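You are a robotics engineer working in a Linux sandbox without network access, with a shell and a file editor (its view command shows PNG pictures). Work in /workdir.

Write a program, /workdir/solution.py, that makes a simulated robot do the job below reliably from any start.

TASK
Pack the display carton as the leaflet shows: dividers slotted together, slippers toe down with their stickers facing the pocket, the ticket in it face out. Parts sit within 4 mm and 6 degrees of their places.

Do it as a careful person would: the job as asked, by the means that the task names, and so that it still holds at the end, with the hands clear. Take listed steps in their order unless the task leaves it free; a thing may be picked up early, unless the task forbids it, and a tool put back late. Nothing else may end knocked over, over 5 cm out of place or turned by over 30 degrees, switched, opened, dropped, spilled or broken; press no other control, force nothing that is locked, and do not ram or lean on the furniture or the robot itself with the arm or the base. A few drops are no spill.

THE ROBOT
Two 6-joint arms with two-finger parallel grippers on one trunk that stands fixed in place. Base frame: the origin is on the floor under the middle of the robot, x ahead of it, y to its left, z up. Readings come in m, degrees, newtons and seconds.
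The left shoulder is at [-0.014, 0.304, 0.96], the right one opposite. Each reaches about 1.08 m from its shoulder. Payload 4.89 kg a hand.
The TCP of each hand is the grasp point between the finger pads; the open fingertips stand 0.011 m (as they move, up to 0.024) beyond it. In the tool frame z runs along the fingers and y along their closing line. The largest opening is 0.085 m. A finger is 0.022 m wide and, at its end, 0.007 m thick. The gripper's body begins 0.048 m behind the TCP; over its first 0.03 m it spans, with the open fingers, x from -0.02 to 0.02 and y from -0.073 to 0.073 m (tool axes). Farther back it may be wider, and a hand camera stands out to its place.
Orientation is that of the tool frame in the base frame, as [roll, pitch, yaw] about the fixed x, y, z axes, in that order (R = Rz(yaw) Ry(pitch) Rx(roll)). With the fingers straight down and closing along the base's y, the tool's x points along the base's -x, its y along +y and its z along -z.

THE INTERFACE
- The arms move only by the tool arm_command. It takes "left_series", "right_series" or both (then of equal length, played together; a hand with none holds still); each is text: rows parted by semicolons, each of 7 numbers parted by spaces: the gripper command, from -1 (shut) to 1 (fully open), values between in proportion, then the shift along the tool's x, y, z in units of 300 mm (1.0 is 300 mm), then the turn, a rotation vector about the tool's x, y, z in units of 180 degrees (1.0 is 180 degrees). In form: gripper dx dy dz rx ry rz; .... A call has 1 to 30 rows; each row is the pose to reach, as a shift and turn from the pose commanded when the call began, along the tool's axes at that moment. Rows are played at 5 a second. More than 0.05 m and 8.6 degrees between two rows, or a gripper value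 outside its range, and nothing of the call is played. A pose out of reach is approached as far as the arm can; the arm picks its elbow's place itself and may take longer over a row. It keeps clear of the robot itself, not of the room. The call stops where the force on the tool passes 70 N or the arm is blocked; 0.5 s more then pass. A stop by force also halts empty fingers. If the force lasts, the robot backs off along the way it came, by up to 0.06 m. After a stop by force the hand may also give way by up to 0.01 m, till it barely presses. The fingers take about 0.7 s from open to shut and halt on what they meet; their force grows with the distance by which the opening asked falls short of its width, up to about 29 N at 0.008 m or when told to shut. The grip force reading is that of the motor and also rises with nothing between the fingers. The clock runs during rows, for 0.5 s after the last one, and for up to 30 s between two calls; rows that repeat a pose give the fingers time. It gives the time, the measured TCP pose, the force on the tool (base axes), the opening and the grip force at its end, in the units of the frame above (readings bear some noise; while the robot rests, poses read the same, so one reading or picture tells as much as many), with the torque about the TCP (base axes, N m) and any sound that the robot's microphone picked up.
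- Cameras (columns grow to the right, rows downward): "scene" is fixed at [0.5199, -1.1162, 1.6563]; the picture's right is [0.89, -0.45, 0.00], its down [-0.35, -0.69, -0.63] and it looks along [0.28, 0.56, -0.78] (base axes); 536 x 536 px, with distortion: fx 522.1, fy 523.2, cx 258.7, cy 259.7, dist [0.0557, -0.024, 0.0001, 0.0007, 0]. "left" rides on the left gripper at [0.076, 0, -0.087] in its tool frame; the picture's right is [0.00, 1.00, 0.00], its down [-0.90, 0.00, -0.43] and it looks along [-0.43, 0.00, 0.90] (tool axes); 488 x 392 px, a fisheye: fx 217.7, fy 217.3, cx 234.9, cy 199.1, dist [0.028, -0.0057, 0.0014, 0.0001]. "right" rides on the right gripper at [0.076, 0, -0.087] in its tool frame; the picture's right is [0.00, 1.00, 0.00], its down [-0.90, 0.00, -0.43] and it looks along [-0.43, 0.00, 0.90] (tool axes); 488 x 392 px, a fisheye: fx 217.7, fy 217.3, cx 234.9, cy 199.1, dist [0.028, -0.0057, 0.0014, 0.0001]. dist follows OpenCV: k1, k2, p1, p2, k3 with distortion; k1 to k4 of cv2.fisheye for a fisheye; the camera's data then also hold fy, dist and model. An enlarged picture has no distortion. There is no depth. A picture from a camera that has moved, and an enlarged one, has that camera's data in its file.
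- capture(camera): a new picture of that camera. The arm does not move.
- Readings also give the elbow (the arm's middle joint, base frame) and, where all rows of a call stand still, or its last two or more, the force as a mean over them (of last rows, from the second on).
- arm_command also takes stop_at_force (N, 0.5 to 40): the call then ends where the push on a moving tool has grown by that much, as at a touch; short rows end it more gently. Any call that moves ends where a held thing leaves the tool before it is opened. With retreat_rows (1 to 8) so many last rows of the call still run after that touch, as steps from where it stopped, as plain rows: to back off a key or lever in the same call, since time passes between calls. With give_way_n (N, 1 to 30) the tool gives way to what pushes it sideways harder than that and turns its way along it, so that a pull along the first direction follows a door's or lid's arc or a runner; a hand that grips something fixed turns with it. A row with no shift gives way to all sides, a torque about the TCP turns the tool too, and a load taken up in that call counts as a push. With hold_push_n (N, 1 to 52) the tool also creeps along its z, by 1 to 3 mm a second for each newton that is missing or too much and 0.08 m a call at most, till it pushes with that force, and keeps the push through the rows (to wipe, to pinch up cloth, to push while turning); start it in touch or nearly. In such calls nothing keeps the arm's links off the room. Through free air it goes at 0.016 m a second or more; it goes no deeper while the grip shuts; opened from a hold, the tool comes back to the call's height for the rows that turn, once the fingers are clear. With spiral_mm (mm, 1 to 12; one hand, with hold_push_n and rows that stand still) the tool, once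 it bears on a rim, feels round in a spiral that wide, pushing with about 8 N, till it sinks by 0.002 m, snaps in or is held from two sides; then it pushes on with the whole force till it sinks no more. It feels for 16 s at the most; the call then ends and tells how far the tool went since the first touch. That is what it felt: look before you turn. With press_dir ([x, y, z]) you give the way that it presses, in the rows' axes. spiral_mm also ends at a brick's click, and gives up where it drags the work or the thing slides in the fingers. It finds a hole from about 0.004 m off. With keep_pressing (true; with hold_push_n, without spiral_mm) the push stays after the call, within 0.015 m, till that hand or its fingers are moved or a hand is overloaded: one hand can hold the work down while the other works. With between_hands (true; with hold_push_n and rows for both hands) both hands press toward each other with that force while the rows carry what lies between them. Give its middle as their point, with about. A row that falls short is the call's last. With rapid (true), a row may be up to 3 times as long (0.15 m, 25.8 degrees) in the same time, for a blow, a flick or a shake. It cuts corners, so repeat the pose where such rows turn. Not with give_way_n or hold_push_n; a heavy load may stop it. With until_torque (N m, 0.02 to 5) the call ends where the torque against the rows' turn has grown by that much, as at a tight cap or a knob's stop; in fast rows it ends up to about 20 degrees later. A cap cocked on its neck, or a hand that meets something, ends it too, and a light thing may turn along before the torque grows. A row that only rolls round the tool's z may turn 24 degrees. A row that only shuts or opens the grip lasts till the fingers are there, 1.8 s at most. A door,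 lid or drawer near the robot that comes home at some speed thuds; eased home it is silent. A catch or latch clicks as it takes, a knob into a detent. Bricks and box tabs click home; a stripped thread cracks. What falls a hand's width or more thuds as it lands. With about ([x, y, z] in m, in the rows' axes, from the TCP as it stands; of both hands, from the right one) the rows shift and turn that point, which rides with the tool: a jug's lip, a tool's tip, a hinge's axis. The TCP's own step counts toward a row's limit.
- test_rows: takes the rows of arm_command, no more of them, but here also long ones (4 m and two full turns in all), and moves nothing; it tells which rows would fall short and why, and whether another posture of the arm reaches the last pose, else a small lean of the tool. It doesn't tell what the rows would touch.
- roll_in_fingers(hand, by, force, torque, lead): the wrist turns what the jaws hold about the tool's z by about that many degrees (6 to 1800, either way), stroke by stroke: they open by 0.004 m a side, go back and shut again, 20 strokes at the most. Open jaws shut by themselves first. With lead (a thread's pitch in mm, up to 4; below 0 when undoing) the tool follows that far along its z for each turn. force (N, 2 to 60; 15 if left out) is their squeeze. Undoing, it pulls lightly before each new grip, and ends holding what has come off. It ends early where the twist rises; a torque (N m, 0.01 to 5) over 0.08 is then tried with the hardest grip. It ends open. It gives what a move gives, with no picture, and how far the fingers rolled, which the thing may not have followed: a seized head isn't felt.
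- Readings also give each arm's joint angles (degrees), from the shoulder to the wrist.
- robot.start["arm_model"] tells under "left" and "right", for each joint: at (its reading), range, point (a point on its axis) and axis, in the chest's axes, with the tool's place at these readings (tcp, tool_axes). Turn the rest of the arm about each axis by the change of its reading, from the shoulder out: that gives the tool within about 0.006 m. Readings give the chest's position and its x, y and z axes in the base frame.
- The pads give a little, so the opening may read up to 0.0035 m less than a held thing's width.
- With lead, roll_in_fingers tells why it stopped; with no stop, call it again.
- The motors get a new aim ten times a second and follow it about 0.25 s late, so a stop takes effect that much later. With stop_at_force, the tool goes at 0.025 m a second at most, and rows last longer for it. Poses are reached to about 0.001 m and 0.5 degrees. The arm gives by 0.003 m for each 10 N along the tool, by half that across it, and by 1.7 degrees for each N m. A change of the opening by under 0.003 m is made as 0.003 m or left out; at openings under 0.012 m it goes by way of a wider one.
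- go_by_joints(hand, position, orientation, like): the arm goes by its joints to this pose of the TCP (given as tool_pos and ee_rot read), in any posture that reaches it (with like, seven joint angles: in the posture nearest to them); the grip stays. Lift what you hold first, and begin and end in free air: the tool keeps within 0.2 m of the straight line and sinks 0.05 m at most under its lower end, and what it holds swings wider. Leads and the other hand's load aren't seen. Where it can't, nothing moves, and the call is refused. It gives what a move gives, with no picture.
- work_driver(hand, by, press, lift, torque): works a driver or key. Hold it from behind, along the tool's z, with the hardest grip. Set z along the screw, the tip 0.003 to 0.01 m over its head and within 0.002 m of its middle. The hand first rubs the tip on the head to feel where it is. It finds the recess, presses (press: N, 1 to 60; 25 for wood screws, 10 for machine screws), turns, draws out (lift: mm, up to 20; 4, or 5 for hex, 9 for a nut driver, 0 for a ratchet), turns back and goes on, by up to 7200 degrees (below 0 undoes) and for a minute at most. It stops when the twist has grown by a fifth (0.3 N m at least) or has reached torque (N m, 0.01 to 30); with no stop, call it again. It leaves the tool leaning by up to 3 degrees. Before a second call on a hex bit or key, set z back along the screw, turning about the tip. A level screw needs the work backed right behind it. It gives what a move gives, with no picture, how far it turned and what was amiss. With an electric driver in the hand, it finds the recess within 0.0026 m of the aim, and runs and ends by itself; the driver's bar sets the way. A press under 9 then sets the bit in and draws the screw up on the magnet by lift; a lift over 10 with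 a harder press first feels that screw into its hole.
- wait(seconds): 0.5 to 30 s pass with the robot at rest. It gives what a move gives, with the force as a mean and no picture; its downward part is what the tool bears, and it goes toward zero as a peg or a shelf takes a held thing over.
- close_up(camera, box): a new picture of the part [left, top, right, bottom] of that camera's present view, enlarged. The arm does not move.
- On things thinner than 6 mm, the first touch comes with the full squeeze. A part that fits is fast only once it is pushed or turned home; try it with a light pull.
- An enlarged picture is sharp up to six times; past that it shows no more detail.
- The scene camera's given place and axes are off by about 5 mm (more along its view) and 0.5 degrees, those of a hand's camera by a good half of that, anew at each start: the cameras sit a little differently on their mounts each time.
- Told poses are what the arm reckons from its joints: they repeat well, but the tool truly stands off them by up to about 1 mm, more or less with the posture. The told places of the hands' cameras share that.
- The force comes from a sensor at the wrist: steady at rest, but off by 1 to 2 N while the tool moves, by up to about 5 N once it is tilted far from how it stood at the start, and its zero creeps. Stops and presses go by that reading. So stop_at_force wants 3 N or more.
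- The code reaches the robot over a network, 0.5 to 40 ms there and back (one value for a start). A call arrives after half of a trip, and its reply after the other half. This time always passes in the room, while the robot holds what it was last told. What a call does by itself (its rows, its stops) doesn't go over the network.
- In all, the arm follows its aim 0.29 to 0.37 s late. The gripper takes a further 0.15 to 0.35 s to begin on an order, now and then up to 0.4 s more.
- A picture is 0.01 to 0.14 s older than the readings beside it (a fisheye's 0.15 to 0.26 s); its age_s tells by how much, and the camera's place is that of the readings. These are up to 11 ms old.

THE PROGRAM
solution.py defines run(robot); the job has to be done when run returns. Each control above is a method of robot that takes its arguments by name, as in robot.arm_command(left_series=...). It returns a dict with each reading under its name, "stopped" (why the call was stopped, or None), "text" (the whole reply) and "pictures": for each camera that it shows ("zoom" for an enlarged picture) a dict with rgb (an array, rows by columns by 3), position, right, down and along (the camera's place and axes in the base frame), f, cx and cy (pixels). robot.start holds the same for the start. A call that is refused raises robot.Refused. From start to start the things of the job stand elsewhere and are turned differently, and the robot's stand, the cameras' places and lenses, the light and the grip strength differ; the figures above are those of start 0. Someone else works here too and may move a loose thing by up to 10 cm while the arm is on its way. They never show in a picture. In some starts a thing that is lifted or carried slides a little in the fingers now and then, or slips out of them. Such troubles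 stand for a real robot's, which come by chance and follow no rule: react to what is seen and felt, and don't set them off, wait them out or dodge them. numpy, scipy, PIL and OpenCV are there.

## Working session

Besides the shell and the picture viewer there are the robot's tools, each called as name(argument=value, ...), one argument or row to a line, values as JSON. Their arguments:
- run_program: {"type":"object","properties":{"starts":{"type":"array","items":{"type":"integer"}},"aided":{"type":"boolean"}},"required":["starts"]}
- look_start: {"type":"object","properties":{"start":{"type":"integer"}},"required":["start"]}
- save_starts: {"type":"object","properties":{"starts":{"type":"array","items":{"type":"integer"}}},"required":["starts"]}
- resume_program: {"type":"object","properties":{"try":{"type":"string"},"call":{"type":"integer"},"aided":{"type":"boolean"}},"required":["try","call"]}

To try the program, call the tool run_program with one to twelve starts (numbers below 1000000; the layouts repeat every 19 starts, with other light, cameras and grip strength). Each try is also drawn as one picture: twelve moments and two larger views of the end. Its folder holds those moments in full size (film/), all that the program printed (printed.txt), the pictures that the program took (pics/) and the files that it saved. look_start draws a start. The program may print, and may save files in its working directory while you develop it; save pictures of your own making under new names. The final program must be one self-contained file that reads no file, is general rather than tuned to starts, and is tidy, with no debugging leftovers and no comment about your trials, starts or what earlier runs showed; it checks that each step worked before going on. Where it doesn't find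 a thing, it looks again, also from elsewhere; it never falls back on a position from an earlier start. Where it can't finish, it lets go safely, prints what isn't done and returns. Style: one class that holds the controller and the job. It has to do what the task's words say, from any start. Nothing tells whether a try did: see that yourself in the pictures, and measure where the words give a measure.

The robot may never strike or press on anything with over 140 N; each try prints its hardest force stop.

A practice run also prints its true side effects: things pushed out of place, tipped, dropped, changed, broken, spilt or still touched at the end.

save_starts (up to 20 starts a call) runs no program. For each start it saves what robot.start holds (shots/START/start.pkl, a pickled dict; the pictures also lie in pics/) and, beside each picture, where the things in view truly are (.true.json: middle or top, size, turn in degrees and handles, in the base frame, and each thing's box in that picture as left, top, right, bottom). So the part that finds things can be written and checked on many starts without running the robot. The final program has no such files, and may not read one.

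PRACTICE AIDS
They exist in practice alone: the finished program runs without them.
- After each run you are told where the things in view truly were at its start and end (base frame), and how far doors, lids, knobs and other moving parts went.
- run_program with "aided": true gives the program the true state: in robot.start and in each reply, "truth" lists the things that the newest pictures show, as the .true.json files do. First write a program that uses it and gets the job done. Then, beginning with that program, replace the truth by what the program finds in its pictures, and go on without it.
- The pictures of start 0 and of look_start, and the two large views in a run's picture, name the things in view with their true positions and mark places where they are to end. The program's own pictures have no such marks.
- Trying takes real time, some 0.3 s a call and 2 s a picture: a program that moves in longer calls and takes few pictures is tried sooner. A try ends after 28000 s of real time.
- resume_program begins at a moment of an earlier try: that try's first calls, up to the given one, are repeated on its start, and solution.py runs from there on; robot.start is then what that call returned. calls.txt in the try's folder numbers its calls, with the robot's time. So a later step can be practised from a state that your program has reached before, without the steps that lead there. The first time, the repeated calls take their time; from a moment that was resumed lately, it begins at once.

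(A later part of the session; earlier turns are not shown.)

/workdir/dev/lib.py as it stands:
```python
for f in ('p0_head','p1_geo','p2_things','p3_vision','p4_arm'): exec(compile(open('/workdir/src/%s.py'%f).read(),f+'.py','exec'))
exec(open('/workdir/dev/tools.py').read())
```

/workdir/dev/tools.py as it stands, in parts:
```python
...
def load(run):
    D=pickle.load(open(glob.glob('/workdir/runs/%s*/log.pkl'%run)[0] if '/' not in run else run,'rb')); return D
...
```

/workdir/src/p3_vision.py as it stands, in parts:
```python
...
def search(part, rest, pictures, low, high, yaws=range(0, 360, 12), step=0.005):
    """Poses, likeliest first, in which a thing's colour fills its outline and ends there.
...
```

```bash
cd /workdir && cat src/p4_arm.py dev/debug.py
```

```text
# ---------------------------------------------------------------- arms and obstacles

DOWN = np.diag([-1.0, 1.0, -1.0])
MOVING_JOINTS = [0, 1, 3, 4, 5, 6]


def read_arm(start, side):
    told, chest = start["arm_model"][side], frame(start["chest position"], start["chest axes"])
    at, limits, points, axes = (np.array(told[key], float)[MOVING_JOINTS]
                                for key in ("at", "range", "point", "axis"))
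    points[5] = points[4] + ((points[5] - points[4]) @ axes[4]) * axes[4]
    return {"at": at, "limits": limits, "points": apply(chest, points), "axes": unit(axes) @ chest[:3, :3].T,
            "tool": chest @ frame(told["tcp"], told["tool_axes"])}


def forward(arm, joints):
    """The tool's pose and the places of the joints."""
    moved, places = np.eye(4), []
    for point, axis, change in zip(arm["points"], arm["axes"], joints - arm["at"]):
        places.append(apply(moved, point))
        moved = moved @ pivot(point, axis, change)
    return moved @ arm["tool"], np.array(places)


def joints_for(arm, tool, spare=1.0):
    """The elbow-up joint angles for a tool pose; None where too little is to spare to the limits."""
    (base, shoulder, elbow, _, wrist, knuckle), axes = arm["points"], arm["axes"]
    across, motion = axes[1], tool @ inverse(arm["tool"])
    offset = np.cross(unit((wrist - knuckle) * (1, 1, 0)), base - knuckle)[2]
    before, after = (heading(v) - np.degrees(np.arcsin(np.clip(offset / np.hypot(*v[:2]), -1, 1)))
                     for v in (knuckle - base, apply(motion, knuckle) - base))
    pan = (after - before) * axes[0][2]
    motion = pivot(base, axes[0], -pan) @ motion
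    ahead = motion[:3, :3] @ axes[5]
    pitch = angle_about(across, axes[5], ahead)
    pitched = pivot(wrist, across, pitch)[:3, :3]
    upper, lower, span = (v - (v @ across) * across for v in (
        elbow - shoulder, wrist - elbow, apply(motion, knuckle) + pitched @ (wrist - knuckle) - shoulder))
    cosine = (span @ span - upper @ upper - lower @ lower) / (2 * np.sqrt((upper @ upper) * (lower @ lower)))
    if abs(cosine) > 1.002 - 0.022 * spare:
        return None
    bent = angle_about(across, upper, lower)
    bend = np.sign(bent) * np.degrees(np.arccos(np.clip(cosine, -1, 1))) - bent
    lift = angle_about(across, upper + pivot(elbow, across, bend)[:3, :3] @ lower, span)
    nod = angle_about(axes[4], axes[5], pitched.T @ ahead)
    rest = pivot(knuckle, axes[4], -nod)[:3, :3] @ pitched.T @ motion[:3, :3]
    joints = arm["at"] + [pan, lift, bend * (axes[2] @ across), (pitch - lift - bend) * (axes[3] @ across),
                          nod, angle_about(axes[5], axes[4], rest @ axes[4])]
    low, high = arm["limits"].T
    joints = (joints - low + 4) % 360 + low - 4
    within = np.all((joints > low - 1 + 3 * spare) & (joints < high + 1 - 3 * spare))
    return joints if within and abs(ahead @ across) < 1 - 0.05 * spare else None


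def fingertip(opening):
    """How far the fingertips stand beyond the TCP."""
    return np.interp(opening, (0, 0.03, 0.06, 0.085), (0.024, 0.023, 0.0185, 0.011))


def hand_balls(opening):
    """The gripper, its camera and the wrist as balls (x, y, z, radius) in the tool frame."""
    half, tip = opening / 2, fingertip(opening)
    finger = [(x, half + 0.004, tip - z, 0.004) for x in (-0.007, 0.007) for z in (0.004, 0.014)]
    finger += [(0, half + 0.008, tip - 0.028, 0.011), (0, half + 0.012, tip - 0.05, 0.016),
               (0, 0.03 + half / 2, -0.055, 0.021), (0, 0.045, -0.08, 0.021)]
    body = [(0, 0, -0.09, 0.036), (0, 0, -0.13, 0.043), (0, 0, -0.18, 0.045), (0, 0, -0.245, 0.062),
            (0.085, 0, -0.102, 0.024), (0.055, 0, -0.11, 0.014), (-0.048, 0, -0.13, 0.024)]
    return np.vstack([finger, np.array(finger) * (1, -1, 1, 1), body])


def hand_boxes(tool, opening):
    """The gripper as boxes, for telling what it hides from a camera."""
    half, tip = opening / 2, fingertip(opening)
    spans = [((-0.04, -0.042, -0.32), (0.04, 0.042, -0.052)), ((-0.07, -0.07, -0.32), (0.07, 0.07, -0.19)),
             ((-0.07, -0.02, -0.15), (0.105, 0.02, -0.092))]
    for side in (1, -1):
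        spans += [((-0.013, side * (half - 0.001), -0.02), (0.013, side * (half + 0.017), tip + 0.002)),
                  ((-0.021, side * (half / 2), -0.1), (0.021, side * 0.076, tip - 0.036))]
    return [(tool, *np.sort(span, axis=0)) for span in spans]


def moved_balls(T, balls):
    return np.c_[apply(T, balls[:, :3]), balls[:, 3]]


def link_balls(places):
    """The forearm and the first wrist joints as balls."""
    return np.c_[np.vstack([np.linspace(places[2], places[3], 6), places[4]]), np.full(7, 0.062)]


def clearance(balls, boxes):
    """The least gap between the boxes (pose, low, high) and a set of balls, or each of several sets."""
    least = np.ones(balls.shape[:-2])
    for T, low, high in boxes:
        local = (balls[..., :3] - T[:3, 3]) @ T[:3, :3]
        beyond = np.maximum(low - local, local - high)
        gaps = np.linalg.norm(np.maximum(beyond, 0), axis=-1) + np.minimum(beyond.max(-1), 0)
        least = np.minimum(least, np.min(gaps - balls[..., 3], axis=-1))
    return least


def joint_rows(arm, a, b):
    """Tool poses and joint places, a row apart, from joint angles a to b."""
    count = 2
    while True:
        shares = np.linspace(0, 1, count + 1)
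        states = [forward(arm, a + (b - a) * share) for share in shares]
        longest = max(np.max(apart(p[0], q[0]) / (0.042, 8.0)) for p, q in zip(states, states[1:]))
        if longest < 1:
            ends = [forward(arm, a + (b - a) * share) for share in (0.3 / count, 1 - 0.3 / count)]
            return [ends[0], *states[1:-1], ends[1], states[-1]]
        count = int(count * longest) + 1


def pointing(spin, lean=0.0, toward=0.0):
    """The tool's axes, fingers down, turned about the vertical and leaning toward a heading."""
    return turn("zyz", (spin - toward, -lean, toward)) @ DOWN


def heel_grasp(slant):
    """The tool in a slipper's frame, gripping the sides of the heel and slanted toward the toe."""
    lowest = 0.003 + 0.011 * np.sin(np.radians(slant)) - SLIPPER[2]
    return backed(pose((0, -0.035, lowest), pointing(-90, slant, 90)), fingertip(0.03))


def any_grasps(T):
    """Tool poses (in its own frame) and openings that grip a slipper at T from above, the surest first."""
    found, up = [], T[2, :3]
    ways = [(0, 0), *itertools.product((12, 24, 36, 48, 58, 66), range(0, 360, 15))]
    for (rank, (y, z, axis, opening)), (lean, toward) in itertools.product(enumerate(HOLDS), ways):
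        along = pointing(0, lean, toward)[:, 2] @ T[:3, :3]
        square, level = unit(np.eye(3)[axis] - along[axis] * along), unit(np.cross(along, up))
        lines = [square, level] if lean and abs(square @ level) < 0.99 else [square]
        for across, short in itertools.product(lines, (0.003, 0.009, 0.015)):
            askew, slope = 1 - across[axis] ** 2, abs(across @ up - across[axis] * up[axis])
            if askew < (0.52 if rank == 2 else 0.18) and slope < (0.13 if rank == 2 else 0.42):
                doubt = 0.4 * min(rank, 2) + 7 * askew + along[2] + 30 * short
                found += [(doubt, backed(pose((0, y, z), np.c_[np.cross(side, along), side, along]), short), opening)
                          for side in (across, -across)]
    return [item[1:] for item in sorted(found, key=lambda item: item[0])]


def squared_up(T):
    """A part's pose in the hand once the pads have turned its nearest axis onto their closing line."""
    axis = T[:3, np.abs(T[1, :3]).argmax()]
    swing = unit(np.cross(axis * np.sign(axis[1]), (0, 1, 0))) * np.arccos(min(abs(axis[1]), 1))
    return pose(R=from_vector(swing)) @ T


def let_go_pose(part, grasp):
    """A slipper's pose over a spot on the bench, as upright and as low as this grasp allows."""
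    excess = max(np.arccos(np.clip(-grasp[2, 2], -1, 1)) - np.radians(62), 0)
    tilt = pose(R=from_vector(excess * unit(np.cross(grasp[:3, 2], (0, 0, -1)))))
    balls = np.vstack([moved_balls(tilt, body_balls(part)), moved_balls(tilt @ grasp, hand_balls(WIDE))])
    return raised(tilt, np.max(balls[:, 3] - balls[:, 2]))

# ---- development harness (not part of the final program)
import pickle as _pk, sys as _sys, time as _time, traceback as _tb
np.set_printoptions(precision=1, suppress=True, linewidth=200)
_out=open('out.txt','w'); _pics=[]; _fits=[]; _cur=[None]; _calls=[0]; _truth={}
def _log(*a): print('%5.0f c%d'%(_cur[0].reading['t'],_calls[0]),*a,file=_out,flush=True)
def _six(D): return np.r_[D[:3,3]*1000,np.degrees(to_vector(D[:3,:3]))]
_fit=fit
def fit(model,T,pictures,spread,reach=0.005,screens=(),*a,**kw):
    r=_fit(model,T,pictures,spread,reach,screens,*a,**kw); f=_sys._getframe(1)
    while f.f_code.co_name in('<genexpr>','first_good','best_first'): f=f.f_back
    name=f.f_code.co_name
    _fits.append(dict(name=name,model=model,T=T,pics=[(p['id'],p['pose']) for p in pictures],args=(spread,reach,screens,*a),kw=kw,result=r))
    _log('  fit',len(_fits)-1,name,'q %.2f'%r[1],_six(inverse(T)@r[0]),'cam',_six(r[2]),[p['id'] for p in pictures])
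    return r
class _Link:
    def __init__(s,robot): s.r=robot; s.start=robot.start; s.Refused=robot.Refused
    def __getattr__(s,name):
        def call(**kw):
            _calls[0]+=1; r=getattr(s.r,name)(**kw)
            if name=='close_up': _truth['raw']=r['pictures']['zoom']['rgb']
            if r.get('truth'):
                tool=np.array(r.get('right_tool_pos',_cur[0].reading['right_tool_pos']))
                for t in r['truth']:
                    o=[u for u in _truth.get('now',[]) if u['name']==t['name']]
                    if o and min(np.linalg.norm(np.subtract(u['centre'],t['centre'])) for u in o)>0.006 and not any(t['name'].split()[0] in (h[0],'size') for h in _cur[0].held if 'left the' not in (r.get('stopped') or '')):
                        _log('MOVED',t['name'],o[0]['centre'],o[0]['yaw'],'->',t['centre'],t['yaw'],t['tilt'],t['foot_top_z'],'tool',tool.round(2).tolist())
                _truth['now']=r['truth']; _truth.setdefault('all',[]).append((_calls[0],name,r['truth']))
            if r.get('stopped'): _log('STOP' if 'as much as' not in r['stopped'] else '  touch',r['stopped'][11:70],r.get('right_force'),r.get('right_opening'))
            if 'sound' in r.get('text','') or 'thud' in r.get('text',''): _log('SOUND',[l for l in r['text'].split('\n') if 'sound' in l or 'thud' in l])
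            return r
        return call
def _wrap(name):
    g=getattr(Packer,name)
    def f(s,*a,**k):
        _log(name,*[x for x in a if isinstance(x,(str,tuple,float))]); t=_time.process_time(); n0=len(_fits)
        try: r=g(s,*a,**k)
        except Setback as e:
            if not hasattr(e,'seen'): _log('SETBACK in',name,*[x for x in a if isinstance(x,tuple)][:1],e); e.seen=1
            raise
        if name=='sits_well':
            k=max(range(n0,len(_fits)),key=lambda k:_fits[k]['result'][1]); P=inverse(s.carton)@_fits[k]['result'][0]; _log('PLACED',a[0],_six(pose(P[:3,3]-PLACES[a[0]][:3,3],P[:3,:3]@PLACES[a[0]][:3,:3].T)),'' if r else 'NOTE bad q %.2f fit %d'%(_fits[k]['result'][1],k))
        if name=='close_on': _log('  opening %.1f'%(s.opening()*1000),s.reading['right_grasp_force'])
        if name=='pack_part': _states.append((_calls[0],_pk.dumps({k:v for k,v in s.__dict__.items() if k not in('robot','reading','overview','scene')}|{'scene':{**s.scene,'overexposed':0,'rgb':np.zeros(s.scene['rgb'].shape[:2],bool),'maps':{}}}),[(p['id'],p['pose']) for p in s.overview]))
        if _time.process_time()-t>8: _log('  cpu',name,round(_time.process_time()-t))
        return r
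    setattr(Packer,name,f)
_states=[]
for _n,_v in list(vars(Packer).items()):
    if callable(_v) and _n not in 'tool opening arm_boxes lost insist in_carton showing_poses see_again play line grip obstacles room_for picture carton_points packing_grasp __init__ best_match free_spots round_place view face follow_carton travel pack work lower screens way_in still_holding'.split(): _wrap(_n)
_picture=Packer.picture
def _pic(s,*a,**k):
    p=_picture(s,*a,**k); p['id']=len(_pics)
    _pics.append({**p,'overexposed':0,'rgb':cv2.imencode('.png',_truth['raw'])[1],'gain':s.gains[p['camera']],'maps':{},'truth':_truth.get('now'),'tool':s.tool(),'opening':s.opening(),'tag':_sys._getframe(1).f_code.co_name})
    return p
Packer.picture=_pic
def _restore(p,run,call):
    D=_pk.load(open('/workdir/runs/%s/log.pkl'%run,'rb')); c,state,ov=[s for s in D['states'] if s[0]<=call][-1]
    p.__dict__.update(_pk.loads(state))
    for i,T in ov:
        q=dict(D['pics'][i]); q['id']=len(_pics); _pics.append(dict(q)); raw=cv2.imdecode(q['rgb'],1).astype(np.float32)/255; q.update(rgb=raw*q['gain'],overexposed=ramp(raw,.94,.98),maps={},pose=T); p.overview.append(q)
def _true(p,part):
    tr=_truth['now']; t=[t for t in tr if t['name'].startswith(' '.join(part))]; ds=[u['centre'] for u in tr if 'divider' in u['name']]
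    return ((np.array(t[0]['centre'])-np.mean(ds,0)*(1,1,0))@p.carton[:3,:3]-PLACES[part][:3,3]-(0,0,BENCH))*1000 if t else None
def job(p): p.work()
def run(robot):
    p=Packer(_Link(robot)); _cur[0]=p
    try: job(p)
    except Exception: _tb.print_exc(file=_out); print('EXC',_tb.format_exc()[-150:])
    try:
        for k,v in PLACES.items():
            if k[0] in ('left','right') and 'now' in _truth: d=_true(p,k); print('TRUE',k[0][0].upper()+k[1][0],None if d is None else d.round(1),file=_out)
    except Exception: pass
    _out.close(); _pk.dump(dict(pics=_pics,fits=_fits,states=_states,truth=_truth.get('all'),start={k:v for k,v in robot.start.items()}),open('log.pkl','wb'))
```

```bash
cd /workdir; ls dev; cat dev/sum.py dev/pl.py dev/j.py dev/off.py dev/ed.py; ls runs | tail -20
```

```text
a.png
b.png
base.py
bias.py
cal.py
cal2.pkl
debug.py
e.py
e1.py
e2.py
e3.py
e4.py
e5.py
e6.py
ed.py
extra.py
fs.py
held.py
hist.py
j.py
lib.py
m0.png
m1.png
m2.png
mont.py
ms.py
off.py
par.py
pl.py
plan.py
q.py
show.py
src_021
sum.py
t.py
t1.py
t2.py
t3.py
t4.py
t5.py
t6.py
tools.py
tr.py
v1.py
v2.py
v3.py
v4.py
# sum.py run-prefix [-v]: compact summary
import glob,re,sys,numpy as np
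np.set_printoptions(precision=1,suppress=True,linewidth=200)
allq={};allp=[]
for d in sorted(glob.glob('/workdir/runs/%s*'%sys.argv[1])):
    try: L=[re.sub(' +',' ',l.strip()) for l in open(d+'/out.txt')]
    except Exception as e: print(d,e); continue
    print('==',d.split('/')[-1],[l for l in L if not l.startswith('TRUE')][-1][:40]); cnt={}; last={}; first={}
    for l in L:
        m=re.match(r'\d+ c\d+ fit (\d+) (\w+) q (\S+)',l)
        if m and not m[2].startswith(('find_','best_')): allq.setdefault(m[2],[]).append((float(m[3]),d.split('start')[-1]+':'+m[1]))
        m=re.search(r"PLACED \('(\w+)', '([\w ]+)'\) \[(.*)\]",l)
        if m: last[m[1],m[2]]=np.array(m[3].split(),float); first.setdefault((m[1],m[2]),last[m[1],m[2]])
        if re.search('SETBACK|STOP.*force|Error|NOTE|Refused'+'|MOVED'*('-v' in sys.argv),l):
            l=re.sub(r"^\d+ |SETBACK in |PLACED |NOTE bad |'| toddler slipper|\(stopped in row \d+ \(right hand\): |; the comm.*|the arm did not arrive | tool \[.*",'',l); l=re.sub(r'\((\w)\w+, (\w)[\w ]*\)',lambda m:m[1].upper()+m[2],l)
            key=l[-25:]; cnt[key]=cnt.get(key,0)+1
            if cnt[key]<3 and sum(min(c,2) for c in cnt.values())<(30 if '-v' in sys.argv else 9): print('  ',l[:130])
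    if '-p' in sys.argv: print('   placed',' '.join('%s%s %.1f/%.0f'%(k[0][0].upper(),k[1][0],np.linalg.norm(v[:3]),np.linalg.norm(v[3:])) for k,v in last.items()))
    tr=[l.split(' ',2) for l in L if l.startswith('TRUE')]
    if tr and '-p' in sys.argv: print('   true',' '.join('%s %.1f'%(a,np.linalg.norm(np.array(b.strip('[]').split(),float))) for _,a,b in tr if b!='None'))
    allp+=[v*((1,1,1,1,1,1) if k[0]=='left' else (-1,1,1,1,-1,-1)) for k,v in first.items() if k[0] in('left','right')]
for k,v in allq.items(): print(k,'median %.2f'%np.median([a for a,_ in v]),' '.join('%.2f@%s'%a for a in sorted(v)[:5]))
if allp: print('first placements',len(allp),'mean',np.mean(allp,0),'sd',np.std(allp,0),'x',np.percentile(np.array(allp)[:,0],[0,10,25,50,75,90,100]))
# pl.py run : all measurements per slipper: x(toward little toe)/lean(toward big toe)/twist
import re,sys,glob,numpy as np
for d in sorted(glob.glob('/workdir/runs/%s*/out.txt'%sys.argv[1])):
    S={}
    for l in open(d):
        m=re.search(r"PLACED \('(left|right)', '(\w+)'\) \[(.*)\]",l)
        if m: v=np.array(m[3].split(),float); s=1 if m[1]=='left' else -1; S.setdefault(m[1][0].upper()+m[2][0],[]).append('%.1f/%.1f/%.0f'%(s*v[0],-s*v[4],v[5]))
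    print(d.split('/')[-2],' | '.join(k+' '+' '.join(v[:1]+v[-1:]) for k,v in S.items()))
def job(p):
    global TOE_SHIFT,TOE_LEAN,FLOOR_GAP,FOR_HEEL
    _restore(p,'021_start9',268)
    FOR_HEEL=0.057; FLOOR_GAP=0.0018
    for TOE_LEAN in (2.5,4):
      for TOE_SHIFT in (0.0005,0.002,0.0035):
        for c in SLIPPER_COLOURS:
            part=('right',c)
            if part in p.packed: p.loose[part]=p.carton@p.packed.pop(part)
            _log('PAR',TOE_LEAN,TOE_SHIFT)
            p.pack_part(part)
exec(open('/workdir/dev/lib.py').read())
exec(compile(open('/workdir/src/p5_control.py').read(),'p5_control.py','exec'))
class _R: pass
def packer(run,call=10**9):
    D=load(run); r=_R(); r.start=D['start']; p=Packer(r)
    c,state,ov=([s for s in D['states'] if s[0]<=call] or D['states'][:1])[-1]
    p.__dict__.update(pickle.loads(state)); p.overview=[getpic(D,i,T) for i,T in ov]; p.D=D
    return p
def why(p,tool,opening,*without):
    j=joints_for(p.arms['right'],tool)
    if j is None: return 'reach'
    names=['bench','unseen','leaflet','rack','carton',*p.packed,*p.loose]; B=np.vstack([moved_balls(tool,hand_balls(opening)),link_balls(forward(p.arms['right'],j)[1])])
    g=[(clearance(B[:,None],p.obstacles(*[m for m in names if m!=n])),n) for n in names if n not in without]
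    c,n=min(g,key=lambda a:a[0].min()); return '%s b%d %.1f'%(n,c.argmin(),c.min()*1000)
import re
class F:
    def __init__(s,n): s.p='/workdir/'+n; s.t=open(s.p).read()
    def rep(s,a,b):
        assert s.t.count(a)==1,(s.t.count(a),a); s.t=s.t.replace(a,b); return s
    def fn(s,name,new):
        m=re.search(r'^( *)def %s\(.*\n(?:\1 .*\n|\n(?=\1 ))*'%name,s.t,re.M); assert m,name
        s.t=s.t[:m.start()]+new.strip('\n')+('\n' if new else '')+s.t[m.end()+(0 if new else 1):]; return s
    def save(s): open(s.p,'w').write(s.t)
019_start1
020_start1
021_start3
021_start4
021_start6
021_start7
021_start8
021_start9
022_start9
024_start8
025_start7
026_start10
026_start11
026_start12
026_start13
026_start14
026_start15
026_start16
026_start17
026_start18
```

```bash
cd /workdir && python dev/pl.py 026; python dev/sum.py 026 -p | cut -c1-220; cat dev/lib.py | head -60; cat dev/ms.py
```

```text
026_start10 Lg 0.9/1.3/-2 2.6/-0.2/-2 | Lb 3.1/-0.4/0 3.1/-0.6/-1 | Lp 1.6/1.9/0 2.0/0.9/-0 | Ly 3.1/-0.5/-0 3.4/-0.8/-1 | Ry 2.1/0.5/0 2.2/-0.7/1 | Rp 2.9/-0.3/0 1.0/1.7/1 | Rb 3.1/-0.3/-2 2.8/-1.0/-1 | Rg 2.5/0.8/-4 2.4/-0.5/-4
026_start11 Lg 1.9/1.4/1 1.9/0.2/0 | Lb 3.9/-0.9/0 3.2/-0.2/-0 | Lp 2.2/1.6/0 2.2/0.5/1 | Ly 2.2/1.2/-0 2.1/0.4/-0 | Ry 3.1/-1.4/0 3.1/-1.4/0 | Rp 4.8/-3.6/0 4.8/-3.6/0 | Rb 2.2/0.2/-1 2.2/0.2/-1 | Rg 0.8/2.3/-0 0.8/2.3/-0
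026_start12 Lg 1.4/1.2/-1 2.0/0.5/-1 | Lb 1.7/0.8/-2 3.4/-1.4/-1 | Lp 1.6/1.3/-1 2.7/0.7/0 | Ly 1.4/1.0/-2 2.3/-0.2/-1 | Ry 2.8/-0.4/-2 2.6/-1.1/-2 | Rp 2.3/0.8/-1 2.1/0.7/-0 | Rb 1.3/2.1/-1 1.3/1.5/-1 | Rg 2.8/-0.7/-1 2.5/-0.9/-1
026_start13 Lg 2.7/0.1/3 4.1/-2.2/2 | Lb 2.4/0.6/0 5.5/-4.4/-1 | Lp 1.4/1.6/-0 4.0/-2.5/-0 | Ly 2.2/1.2/1 2.9/-0.5/2 | Ry 2.8/-0.5/0 2.4/-2.7/-0 | Rp 0.4/2.7/3 0.5/1.4/3 | Rb -0.1/3.5/3 -0.6/2.9/5 | Rg -0.5/3.0/4 -1.3/3.4/7
026_start14 Lg 1.7/1.2/-0 3.6/-1.6/-0 | Lb 3.7/-1.2/1 2.9/-0.9/-1 | Lp 3.0/-0.6/-1 2.8/0.1/0 | Ly 3.8/-2.2/-0 3.8/-2.2/-0 | Ry 2.6/0.3/0 1.3/1.4/0 | Rp 1.9/1.4/-0 3.3/-0.7/0 | Rb 1.0/2.9/-1 0.7/1.6/1 | Rg 0.8/2.6/0 0.8/1.3/0
026_start15 Lg 0.7/2.4/-2 1.2/1.7/-1 | Lb 1.3/2.3/-1 1.8/1.1/-0 | Lp 1.3/1.7/-3 1.6/0.6/-2 | Ly 1.4/1.6/-2 1.5/1.3/-2 | Ry 2.5/0.0/-2 2.3/-0.7/-2 | Rp 3.3/-0.6/-1 3.3/-1.1/-2 | Rb 2.4/-0.1/-1 2.4/-0.2/-1 | Rg -0.0/2.7/4 -0.8/2.4/4
026_start16 Lg 0.8/1.6/-3 2.7/-0.3/1 | Lb 2.4/0.9/0 3.0/-1.1/-0 | Lp 0.8/2.1/-3 3.0/-1.1/-2 | Ly 1.8/1.7/-0 2.1/-0.1/0 | Ry 3.5/-0.6/-3 3.3/-1.6/-3 | Rp 0.6/3.2/0 0.3/2.7/0 | Rb 1.1/2.3/1 0.8/1.8/1 | Rg 0.7/2.7/1 0.4/1.8/1
026_start17 Lg 1.8/0.8/1 3.1/-1.8/0 | Lb 2.3/1.1/3 2.9/-0.5/4 | Lp 3.1/-0.3/2 2.1/0.3/2 | Ly 3.8/-1.4/1 1.9/-0.2/-1 | Ry 0.2/2.7/3 0.1/1.5/4 | Rp 0.3/2.9/3 1.0/0.8/3 | Rb 0.8/2.3/2 0.9/1.3/3 | Rg 0.2/2.3/4 0.8/0.7/4
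026_start18 Lg 3.8/-2.5/2 4.5/-3.6/2 | Lb 2.4/1.1/2 3.4/-1.9/2 | Lp 3.0/-0.2/2 0.5/2.0/1 | Ly 1.4/1.7/-1 1.3/1.3/-0 | Ry 2.2/0.9/1 2.1/-1.3/-0 | Rp 0.0/3.6/4 2.0/-1.4/4 | Rb 0.3/2.6/4 1.1/2.4/5 | Rg 0.5/2.3/2 2.2/-0.3/2
== 026_start10 960 c504 empty_hand
   c101 approach_slipper Lg it is not where it was
   c246 close_on Rp it did not come up
   c344 line_up Rg the held thing left the tool
   c391 Lb [ 3.9 -0.2 -0.7 -0.5 1.6 -0.6] q 0.88 fit 321
   c416 Ly [ 3.8 -0.1 -0.6 -0.3 1.3 -0.5] q 0.83 fit 345
   c441 Rp [-4.3 -1.1 -0.5 0.6 -3.2 0.3] q 0.84 fit 374
   c444 close_on Rp the fingers met something on their way in
   placed Ld 0.7/0 Sd 0.5/0 Sd 0.9/0 Sd 0.9/0 Lg 2.7/2 Lb 3.1/1 Lp 2.3/1 Ly 3.5/1 Ry 2.4/1 Rp 1.4/2 Rb 3.0/1 Rg 2.6/4 Tc 0.9/0
   true Lg 3.3 Lb 3.5 Lp 2.9 Ly 3.8 Ry 2.5 Rp 2.3 Rb 4.4 Rg 4.9
== 026_start11 836 c428 SETBACK in lay_down ('right', '
   c143 Lb [ 3.9 -1.5 -0.5 0.4 0.9 0.3] q 0.96 fit 193
   c163 Lb [ 4.5 -0.9 -0.7 0.1 3.1 -1.4] q 0.97 fit 205
   c296 Rp [-4.8 -0.6 -0.2 -0.1 -3.6 0.1] q 0.81 fit 244
   c299 close_on Rp the fingers met something on their way in
   c366 close_on Rp the fingers met something on their way in
   c395 line_up Rp the carton is not where it was
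   c398 STOP row 20 (right hand): the force on the tool passed its limit [0.2, -0.6, 6.1] 0.0296
   c398 lay_down Rp the force on the tool passed its limit at 79 N (the readings are from after the stop)
   placed Ld 0.3/0 Sd 0.6/0 Sd 0.4/0 Sd 0.4/0 Lg 2.3/0 Lb 3.5/0 Lp 2.2/1 Ly 2.1/1 Ry 3.1/1 Rp 4.8/4 Rb 2.6/1 Rg 1.2/2
   true Lg 61.6 Lb 23.4 Lp 44.3 Ly 61.7 Ry 58.2 Rp 27.2 Rb 34.6 Rg 62.7
== 026_start12 612 c329 empty_hand
   c189 approach_slipper Ry it is not where it was
   placed Ld 0.3/0 Sd 0.3/0 Sd 0.4/0 Sd 0.5/0 Lg 2.1/1 Lb 3.6/2 Lp 3.0/1 Ly 2.4/1 Ry 2.9/2 Rp 2.1/1 Rb 1.8/2 Rg 2.6/1 Tc 0.9/0
   true Lg 1.8 Lb 3.9 Lp 3.2 Ly 3.0 Ry 3.7 Rp 2.8 Rb 2.9 Rg 4.0
== 026_start13 1036 c499 SETBACK in spot_for ('left', '
   c316 Rb [ 0.8 -0.6 0.5 -0.4 3.1 5.1] q 0.75 fit 282
   c316 Rg [ 0.5 -0.1 -0.1 -0.8 3.3 4.5] q 0.76 fit 289
   c338 Rb [-0.1 -4. 1.9 -3.7 3.5 3. ] q 0.75 fit 308
   c360 Rg [ 0.2 -1.5 0.7 1. 2.7 4.8] q 0.68 fit 314
   c408 Lg [ 4.1 -0.2 -0.8 -0.4 2.2 1.7] q 1.00 fit 347
   c408 Lb [ 5.5 -1. -0.4 0.2 4.4 -0.7] q 0.99 fit 348
   c408 Lp [ 4. -0.1 -0. -0.6 2.5 -0.4] q 0.98 fit 349
   c408 Ry [-2.4 -2.6 1.6 -1. -2.7 -0.4] q 0.79 fit 353
   placed Ld 0.6/0 Sd 0.5/0 Sd 0.6/0 Sd 0.7/0 Lg 4.2/3 Lb 5.6/4 Lp 4.0/3 Ly 3.0/2 Ry 3.9/3 Rp 0.5/4 Rb 1.0/6 Rg 1.7/8
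   true Lg 216.2 Lb 8.1 Lp 8.8 Ly 27.5 Ry 28.1 Rp 11.0 Rb 11.3 Rg 22.7
== 026_start14 923 c489 empty_hand
   c178 Ly [ 3.8 -1. -0.4 0.7 2.2 -0.3] q 0.86 fit 198
   c182 Lb [ 3.9 -0.1 -0.2 0.3 2. -0.1] q 0.84 fit 201
   c207 close_on Ly the fingers met something on their way in
   c222 close_on Ly the fingers met something on their way in
   c257 pack_part Ly it is not found
   c275 spot_for Ly there is no way to grip it
   c405 Lp [ 4.9 -1.2 -0.4 0.4 3.2 -0.4] q 0.96 fit 437
   c446 Ry [-1.5 -4.3 2.1 -1.3 -1.5 -0.6] q 0.77 fit 493
   placed Ld 0.5/0 Sd 0.2/0 Sd 0.4/0 Sd 0.4/0 Lg 3.7/2 Lb 3.1/1 Lp 3.2/1 Ly 3.9/2 Ry 1.6/1 Rp 3.5/1 Rb 1.0/2 Rg 1.0/1 Tc 0.9/1
   true Lg 3.9 Lb 4.0 Lp 4.0 Ly 5.6 Ry 2.6 Rp 3.8 Rb 2.6 Rg 1.9
== 026_start15 588 c306 empty_hand
   placed Ld 0.4/0 Sd 0.4/0 Sd 0.4/0 Sd 0.6/0 Lg 1.2/2 Lb 2.2/1 Lp 1.8/2 Ly 1.7/2 Ry 2.3/2 Rp 3.5/2 Rb 2.6/1 Rg 1.4/4 Tc 1.1/0
   true Lg 0.9 Lb 2.8 Lp 2.2 Ly 2.3 Ry 3.3 Rp 3.8 Rb 3.2 Rg 2.3
== 026_start16 765 c436 empty_hand
   c10 find_carton the carton is not found
   c108 Lg [ 0.8 -0.6 -0.9 -0. -1.6 -3.4] q 0.98 fit 206
   c135 line_up Lb the held thing left the tool
   c190 Lp [ 0.8 -0.8 -0.4 -0.3 -2.1 -3.2] q 0.98 fit 254
   c211 Lp [ 0.1 -1. -0.3 -0.2 -2.4 -3.9] q 0.95 fit 258
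   c254 Lp [ 4. -1.4 -1.5 0.4 5.3 -2.6] q 0.97 fit 267
   c368 line_up Rg the held thing left the tool
   c381 approach_slipper Rg it is not where it was
   placed Ld 0.2/0 Sd 0.2/1 Sd 0.4/0 Sd 0.3/0 Lg 3.1/1 Lb 3.1/1 Lp 3.2/2 Ly 2.3/0 Ry 3.3/3 Rp 0.9/3 Rb 0.9/2 Rg 1.2/2 Tc 0.8/0
   true Lg 3.6 Lb 3.5 Lp 3.5 Ly 3.3 Ry 4.0 Rp 0.8 Rb 1.4 Rg 2.2
== 026_start17 906 c483 empty_hand
   c175 approach_slipper Ly it is not where it was
   c222 Ly [ 3.8 -0.5 -0.7 -0.4 1.4 1.3] q 0.93 fit 237
   c346 Lb [ 3.9 -0.6 -0.6 -0.3 2.4 2.7] q 0.96 fit 296
   c346 Lp [ 3.8 -1.3 -0.6 -0.2 2.3 2. ] q 0.99 fit 297
   c394 Ry [ 0.9 -3.3 1.4 -0.9 2. 3.5] q 0.80 fit 328
   c434 Tc [-1.1 1.1 -4.7 0.9 -0.4 -0.4] q 0.96 fit 379
   c441 close_on Tc the fingers did not get hold of it
   c453 pack_part Tc it is not found
   placed Ld 0.5/0 Sd 0.4/0 Sd 0.4/0 Sd 0.6/0 Lg 3.2/2 Lb 3.0/4 Lp 2.2/2 Ly 2.2/1 Ry 1.4/5 Rp 1.7/3 Rb 1.8/3 Rg 1.5/4 Tc 5.0/1
   true Lg 3.4 Lb 3.9 Lp 2.9 Ly 3.3 Ry 3.3 Rp 2.7 Rb 2.1 Rg 1.6
== 026_start18 1490 c814 SETBACK in spot_for ('left', '
   c23 close_on Ld it did not come up
   c128 Lg [ 3.8 -0.5 -0.5 -0.3 2.5 2.4] q 0.96 fit 205
   c248 Lp [ 3.5 -1.5 -0.8 -0.2 0.8 3. ] q 0.96 fit 230
   c270 Lp [ 3.7 -1.1 -0.4 -0.1 1.2 1.1] q 0.94 fit 235
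   c296 Lp [ 4.7 -0.2 -0.9 -0.5 4.7 -0.6] q 0.94 fit 243
   c327 Lp [ 3.7 -1.9 -0.5 -0.1 1.1 3.4] q 0.93 fit 256
   c349 Lp [ 4.6 -1.3 -0.9 -0.1 3.7 0.3] q 0.98 fit 260
   c353 Lb [ 3.9 -0.5 -0.6 -0.5 1.6 3.2] q 0.90 fit 263
   placed Ld 0.8/0 Sd 0.7/0 Sd 0.3/0 Sd 0.5/0 Lg 4.9/4 Lb 3.9/2 Lp 0.6/2 Ly 1.7/1 Ry 4.4/2 Rp 4.3/4 Rb 5.2/6 Rg 2.2/2
   true Lg 10.8 Lb 233.2 Lp 4.2 Ly 13.2 Ry 14.2 Rp 5.3 Rb 6.3 Rg 12.0
calibrate median 0.79 0.66@14:48 0.71@16:54 0.71@18:28 0.75@15:29 0.75@17:25
measure_held median 0.77 0.13@13:328 0.14@13:302 0.16@13:246 0.16@13:300 0.16@13:326
follow_carton median 0.92 0.06@11:336 0.14@13:378 0.17@18:473 0.68@18:163 0.70@10:180
sits_well median 0.76 0.15@14:565 0.15@18:344 0.15@18:459 0.18@12:283 0.18@18:346
see_again median 0.97 0.00@10:179 0.00@12:205 0.00@14:477 0.00@17:200 0.07@10:259
first placements 72 mean [ 1.9 -0.8  0.1  0.1 -1.  -0.4] sd [1.2 0.5 0.4 0.3 1.5 1.9] x [-0.5  0.3  0.9  1.9  2.8  3.3  4.8]
for f in ('p0_head','p1_geo','p2_things','p3_vision','p4_arm'): exec(compile(open('/workdir/src/%s.py'%f).read(),f+'.py','exec'))
exec(open('/workdir/dev/tools.py').read())
# ms.py scale cols run:item[:index]...
exec(open('/workdir/dev/lib.py').read())
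sc=float(sys.argv[1]); ims=[];lab=[];C={}
for a in sys.argv[3:]:
    r,a,*ix=a.split(':'); D=C.get(r) or C.setdefault(r,load(r.replace('.','_start')+('/' if 0 else '')) if '.' not in r else load('/workdir/runs/%s/log.pkl'%r.replace('.','_start')))
    if a[0]=='p': ims.append(draw(getpic(D,int(a[1:])),[],sc)); lab.append(r+' '+a); continue
    f=D['fits'][int(a[1:])]
    for j,(i,T) in enumerate(f['pics']):
        if ix and str(j) not in ix[0]: continue
        p=getpic(D,i,T)
        if p['camera']==f.get('kw',{}).get('camera','scene'): p['pose']=T@f['result'][2]
        ims.append(draw(p,[(f['model'],f['result'][0])],sc,f['args'][2])); lab.append('%s %s p%d %s %.2f'%(r,a,i,f['name'],f['result'][1]))
sheet(ims,int(sys.argv[2]),labels=lab)
```

```bash
cd /workdir && for s in 10:44[0-6] 11:29[6-9] 14:20[3-8]; do echo == $s; grep -E " c${s#*:} " runs/026_start${s%:*}/out.txt | grep -v " fit " | cut -c1-170; done; sed -n '296,301p' runs/026_start11/calls.txt | cut -c1-260; cat dev/tools.py | head -40; cat dev/held.py
```

```text
== 10:44[0-6]
  840 c441 sits_well ('left', 'green')
  840 c441 PLACED ('left', 'green') [ 2.3 -0.9 -0.  -0.2 -0.1 -1.8] 
  840 c441 sits_well ('left', 'pink')
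  840 c441 PLACED ('left', 'pink') [ 0.9 -1.1  0.   0.2 -2.7  0.2] 
  840 c441 sits_well ('right', 'yellow')
  840 c441 PLACED ('right', 'yellow') [-1.9 -1.  -0.1 -0.  -0.3  0.4] 
  840 c441 sits_well ('right', 'pink')
  840 c441 sits_well ('right', 'blue')
  840 c441 PLACED ('right', 'blue') [-3.2 -1.  -0.1  0.  -0.9 -1.6] 
  840 c441 sits_well ('right', 'green')
  840 c441 PLACED ('right', 'green') [-2.1 -1.2  0.1 -0.1 -0.2 -3.8] 
  840 c441 sits_well ('left', 'blue')
  840 c441 PLACED ('left', 'blue') [ 2.8 -0.1 -0.  -0.4  0.  -1.8] 
  840 c441 sits_well ('left', 'yellow')
  840 c441 PLACED ('left', 'yellow') [ 1.9 -0.2 -0.3 -0.3 -0.9 -1.7] 
  840 c441 pack_part ('right', 'pink')
  840 c441 take_slipper ('right', 'pink')
  840 c441 draw_out ('right', 'pink')
  848 c443 close_on ('right', 'pink') 0.018 0.048
  848 c444   touch row 2 (right hand): the force on the tool changed by as muc [0.8, -0.4, 4.2] 0.0515
  849 c444 SETBACK in close_on ('right', 'pink') the fingers met something on their way in
  849 c444 recover
  849 c444 empty_hand
  853 c446 survey
== 11:29[6-9]
  563 c296 sits_well ('right', 'pink') 5.5
  563 c296 pack_part ('right', 'pink')
  563 c296 take_slipper ('right', 'pink')
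  563 c296 draw_out ('right', 'pink')
  568 c298 close_on ('right', 'pink') 0.018 0.048
  568 c299   touch row 2 (right hand): the force on the tool changed by as muc [-0.5, 0.2, 1.2] 0.0521
  570 c299 SETBACK in close_on ('right', 'pink') the fingers met something on their way in
  570 c299 recover
  570 c299 empty_hand
== 14:20[3-8]
  382 c204 sits_well ('left', 'blue') 3.5
  382 c204 PLACED ('left', 'blue') [ 1.8 -1.   0.4  1.2 -1.4 -0.6] 
  382 c204 pack_part ('left', 'yellow')
  382 c204 take_slipper ('left', 'yellow')
  382 c204 draw_out ('left', 'yellow')
  387 c206 close_on ('left', 'yellow') 0.018 0.048
  387 c207   touch row 3 (right hand): the force on the tool changed by as muc [0.4, 0.1, 0.6] 0.0523
  389 c207 SETBACK in close_on ('left', 'yellow') the fingers met something on their way in
  389 c207 recover
  389 c207 empty_hand
296 563.1 s close_up
297 565.1 s arm_command
298 568.3 s arm_command
299 569.7 s arm_command
300 571.2 s arm_command
301 573.5 s arm_command
import pickle,json,glob,sys,os,time
np.set_printoptions(precision=2,suppress=True,linewidth=170)
def mk(c,corr=np.eye(4),gain=1):
    return dict(overexposed=ramp(c['rgb'].astype(np.float32)/255,.94,.98),rgb=c['rgb'].astype(np.float32)/255*np.float32(gain),f=c['f'],centre=np.array([c['cx'],c['cy']]),pose=told_pose(c)@corr,hands=hand_boxes(c['tool'],c.get('opening',0.085)) if 'tool' in c else [],maps={},tag=c.get('tag'),truth=c.get('truth'),tool=c.get('tool'),camera=c.get('cam'))
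def draw(pic,items,scale=1,screens=()):
    im=cv2.resize((np.clip(pic['rgb'],0,1)*255).astype(np.uint8),None,fx=scale,fy=scale,interpolation=cv2.INTER_CUBIC if scale>1 else cv2.INTER_AREA)
    for model,T in items:
      for part in model:
        pts,n,tab=edge_candidates(part,T,pic,0.002+part['tolerance'],screens)
        if not len(pts): continue
        px=project(pic,apply(T,pts))
        ok=np.any((tab[:,7:]>0.2)&(np.abs(tab[:,2:7]-(px*n).sum(1)[:,None])<2.2*tab[:,1:2]),1)
        for p,o in zip(px,ok): cv2.circle(im,tuple(np.round(((np.clip(p,-50,2000)+0.5)*scale-0.5)*16).astype(int).tolist()),14,(0,255,0) if o else (255,0,255),-1,cv2.LINE_AA,4)
    return im
def sheet(ims,cols,out='/workdir/dev/a.png',labels=None):
    h=max(i.shape[0] for i in ims);w=max(i.shape[1] for i in ims)
    W=np.zeros((h*((len(ims)+cols-1)//cols),w*min(cols,len(ims)),3),np.uint8)
    for k,i in enumerate(ims):
        if i.dtype!=np.uint8: i=(np.clip(i,0,1)*255).astype(np.uint8)
        if i.ndim==2: i=np.dstack([i]*3)
        W[h*(k//cols):h*(k//cols)+i.shape[0],w*(k%cols):w*(k%cols)+i.shape[1]]=i
        if labels: cv2.putText(W,str(labels[k]),(w*(k%cols)+4,h*(k//cols)+14),0,0.45,(255,255,0),1,cv2.LINE_AA)
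    cv2.imwrite(out,W[...,::-1])
def brief(T): return '%s %.1f'%((T[:3,3]*1000).round(1),heading(T[:3,0]))
def load(run):
    D=pickle.load(open(glob.glob('/workdir/runs/%s*/log.pkl'%run)[0] if '/' not in run else run,'rb')); return D
def getpic(D,i,T=None):
    p=dict(D['pics'][i]); raw=cv2.imdecode(p['rgb'],1).astype(np.float32)/255; p['rgb']=raw*p['gain']; p['overexposed']=ramp(raw,.94,.98); p['maps']={}
    if T is not None: p['pose']=T
    return p
import re,sys,glob,numpy as np
for d in sorted(sum([glob.glob('/workdir/runs/%s*/out.txt'%a) for a in sys.argv[1:]],[])):
    out=[];n=0
    for l in open(d):
        m=re.search(r"c\d+ measure_held \('(\w+)', '(\w+)",l)
        if m: part=m[1][:2]+m[2][0]; n=0
        m=re.search(r'fit (\d+) measure_held q (\S+) \[(.*?)\]',l)
        if m:
            v=np.array(m[3].split(),float); n+=1
            if n>1 or float(m[2])<0.8 or np.abs(v[:3]).max()>3 or np.abs(v[3:]).max()>4: out.append('%s f%s q%s %s'%(part,m[1],m[2],v.round(0).astype(int).tolist()))
    print(d.split('/')[-2],'; '.join(out))
```

```bash
cd /workdir && cat > dev/tw.py <<'E'
exec(open('/workdir/dev/lib.py').read())
import re
for d in sorted(glob.glob('/workdir/runs/%s*/'%sys.argv[1])):
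    rows=[];seen=set()
    for l in open(d+'out.txt'):
        m=re.search(r'fit (\d+) measure_held q (\S+) \[(.*?)\]',l)
        if m: h=np.array(m[3].split(),float); q=float(m[2])
        m=re.search(r"PLACED \('(left|right)', '(\w+)'\) \[(.*)\]",l)
        if m and (m[1],m[2]) not in seen:
            seen.add((m[1],m[2])); v=np.array(m[3].split(),float); rows.append('%s%s %.1f>%.1f'%(m[1][0].upper(),m[2][0],h[4],v[5]))
    print(d.split('/')[-2],' '.join(rows))
D=load('026_start15'); 
for t in D['truth'][-1][2]:
    if 'slipper' in t['name'] or 'carton' in t['name']: print({k:v for k,v in t.items() if k not in('box',)})
E
python dev/tw.py 026 | cut -c1-260
```

```text
026_start10 Lg -3.0>-1.9 Lb 0.7>0.4 Lp 0.1>0.2 Ly -0.5>-0.0 Ry -0.3>0.5 Rp -0.7>0.5 Rb -3.9>-2.3 Rg -5.9>-3.5
026_start11 Lg 0.3>0.6 Lb -1.4>0.3 Lp -0.7>0.1 Ly -1.1>-0.4 Ry -2.0>0.2 Rp -2.0>0.1 Rb -0.4>-0.9 Rg -0.7>-0.1
026_start12 Lg -2.6>-1.3 Lb -2.7>-1.6 Lp -2.8>-1.0 Ly -2.6>-1.8 Ry -2.5>-2.2 Rp -2.8>-0.6 Rb -2.5>-0.8 Rg -3.6>-1.0
026_start13 Lg 4.6>3.3 Lb 0.2>0.3 Lp -1.0>-0.4 Ly 4.3>1.4 Ry -0.9>0.0 Rp 4.9>2.7 Rb -0.2>3.3 Rg 4.9>4.2
026_start14 Lg 1.3>-0.5 Lb 1.1>0.7 Lp 0.7>-0.8 Ly 0.4>-0.3 Ry 0.6>0.2 Rp -0.2>-0.3 Rb 0.0>-0.7 Rg -0.4>0.0
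026_start15 Lg -3.5>-1.5 Lb -3.2>-0.9 Lp -3.6>-2.6 Ly -3.6>-2.0 Ry -2.7>-2.2 Rp -3.4>-1.0 Rb -2.9>-0.7 Rg 2.6>3.6
026_start16 Lg -3.7>-3.4 Lb 1.2>0.3 Lp -3.9>-3.2 Ly 0.1>-0.1 Ry -3.2>-3.0 Rp 0.3>0.1 Rb 0.4>0.7 Rg 1.4>1.4
026_start17 Lg 3.3>1.2 Lb 0.1>3.1 Lp 4.6>1.9 Ly 5.3>1.3 Ry 5.6>2.7 Rp 5.5>3.3 Rb 0.6>2.3 Rg 5.2>4.0
026_start18 Lg 4.0>2.4 Lb 5.4>1.9 Lp 4.8>1.6 Ly -3.2>-0.8 Ry -0.2>0.6 Rp 5.7>4.4 Rb 2.8>4.5 Rg 5.5>1.8
{'name': 'display carton', 'centre': [0.907, -0.431, 0.782], 'size': [0.287, 0.135, 0.085], 'yaw': -96.0, 'tilt': 0, 'foot_top_z': [0.74, 0.825]}
{'name': 'left yellow toddler slipper', 'centre': [0.95, -0.333, 0.82], 'size': [0.062, 0.151, 0.052], 'yaw': 81.0, 'tilt': 90, 'foot_top_z': [0.744, 0.895]}
{'name': 'right yellow toddler slipper', 'centre': [0.895, -0.322, 0.819], 'size': [0.062, 0.151, 0.052], 'yaw': 81.0, 'tilt': 90, 'foot_top_z': [0.744, 0.895]}
{'name': 'left pink toddler slipper', 'centre': [0.942, -0.401, 0.82], 'size': [0.062, 0.151, 0.052], 'yaw': 80.0, 'tilt': 90, 'foot_top_z': [0.744, 0.895]}
{'name': 'right pink toddler slipper', 'centre': [0.885, -0.39, 0.819], 'size': [0.062, 0.151, 0.052], 'yaw': 80.0, 'tilt': 90, 'foot_top_z': [0.743, 0.896]}
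{'name': 'left blue toddler slipper', 'centre': [0.934, -0.47, 0.82], 'size': [0.062, 0.151, 0.052], 'yaw': 82.0, 'tilt': 90, 'foot_top_z': [0.744, 0.896]}
{'name': 'right blue toddler slipper', 'centre': [0.878, -0.459, 0.819], 'size': [0.062, 0.151, 0.052], 'yaw': 81.0, 'tilt': 90, 'foot_top_z': [0.744, 0.895]}
{'name': 'left green toddler slipper', 'centre': [0.928, -0.537, 0.82], 'size': [0.062, 0.151, 0.052], 'yaw': 81.0, 'tilt': 90, 'foot_top_z': [0.744, 0.896]}
{'name': 'right green toddler slipper', 'centre': [0.869, -0.53, 0.82], 'size': [0.062, 0.151, 0.052], 'yaw': 86.0, 'tilt': 90, 'foot_top_z': [0.743, 0.897]}
```

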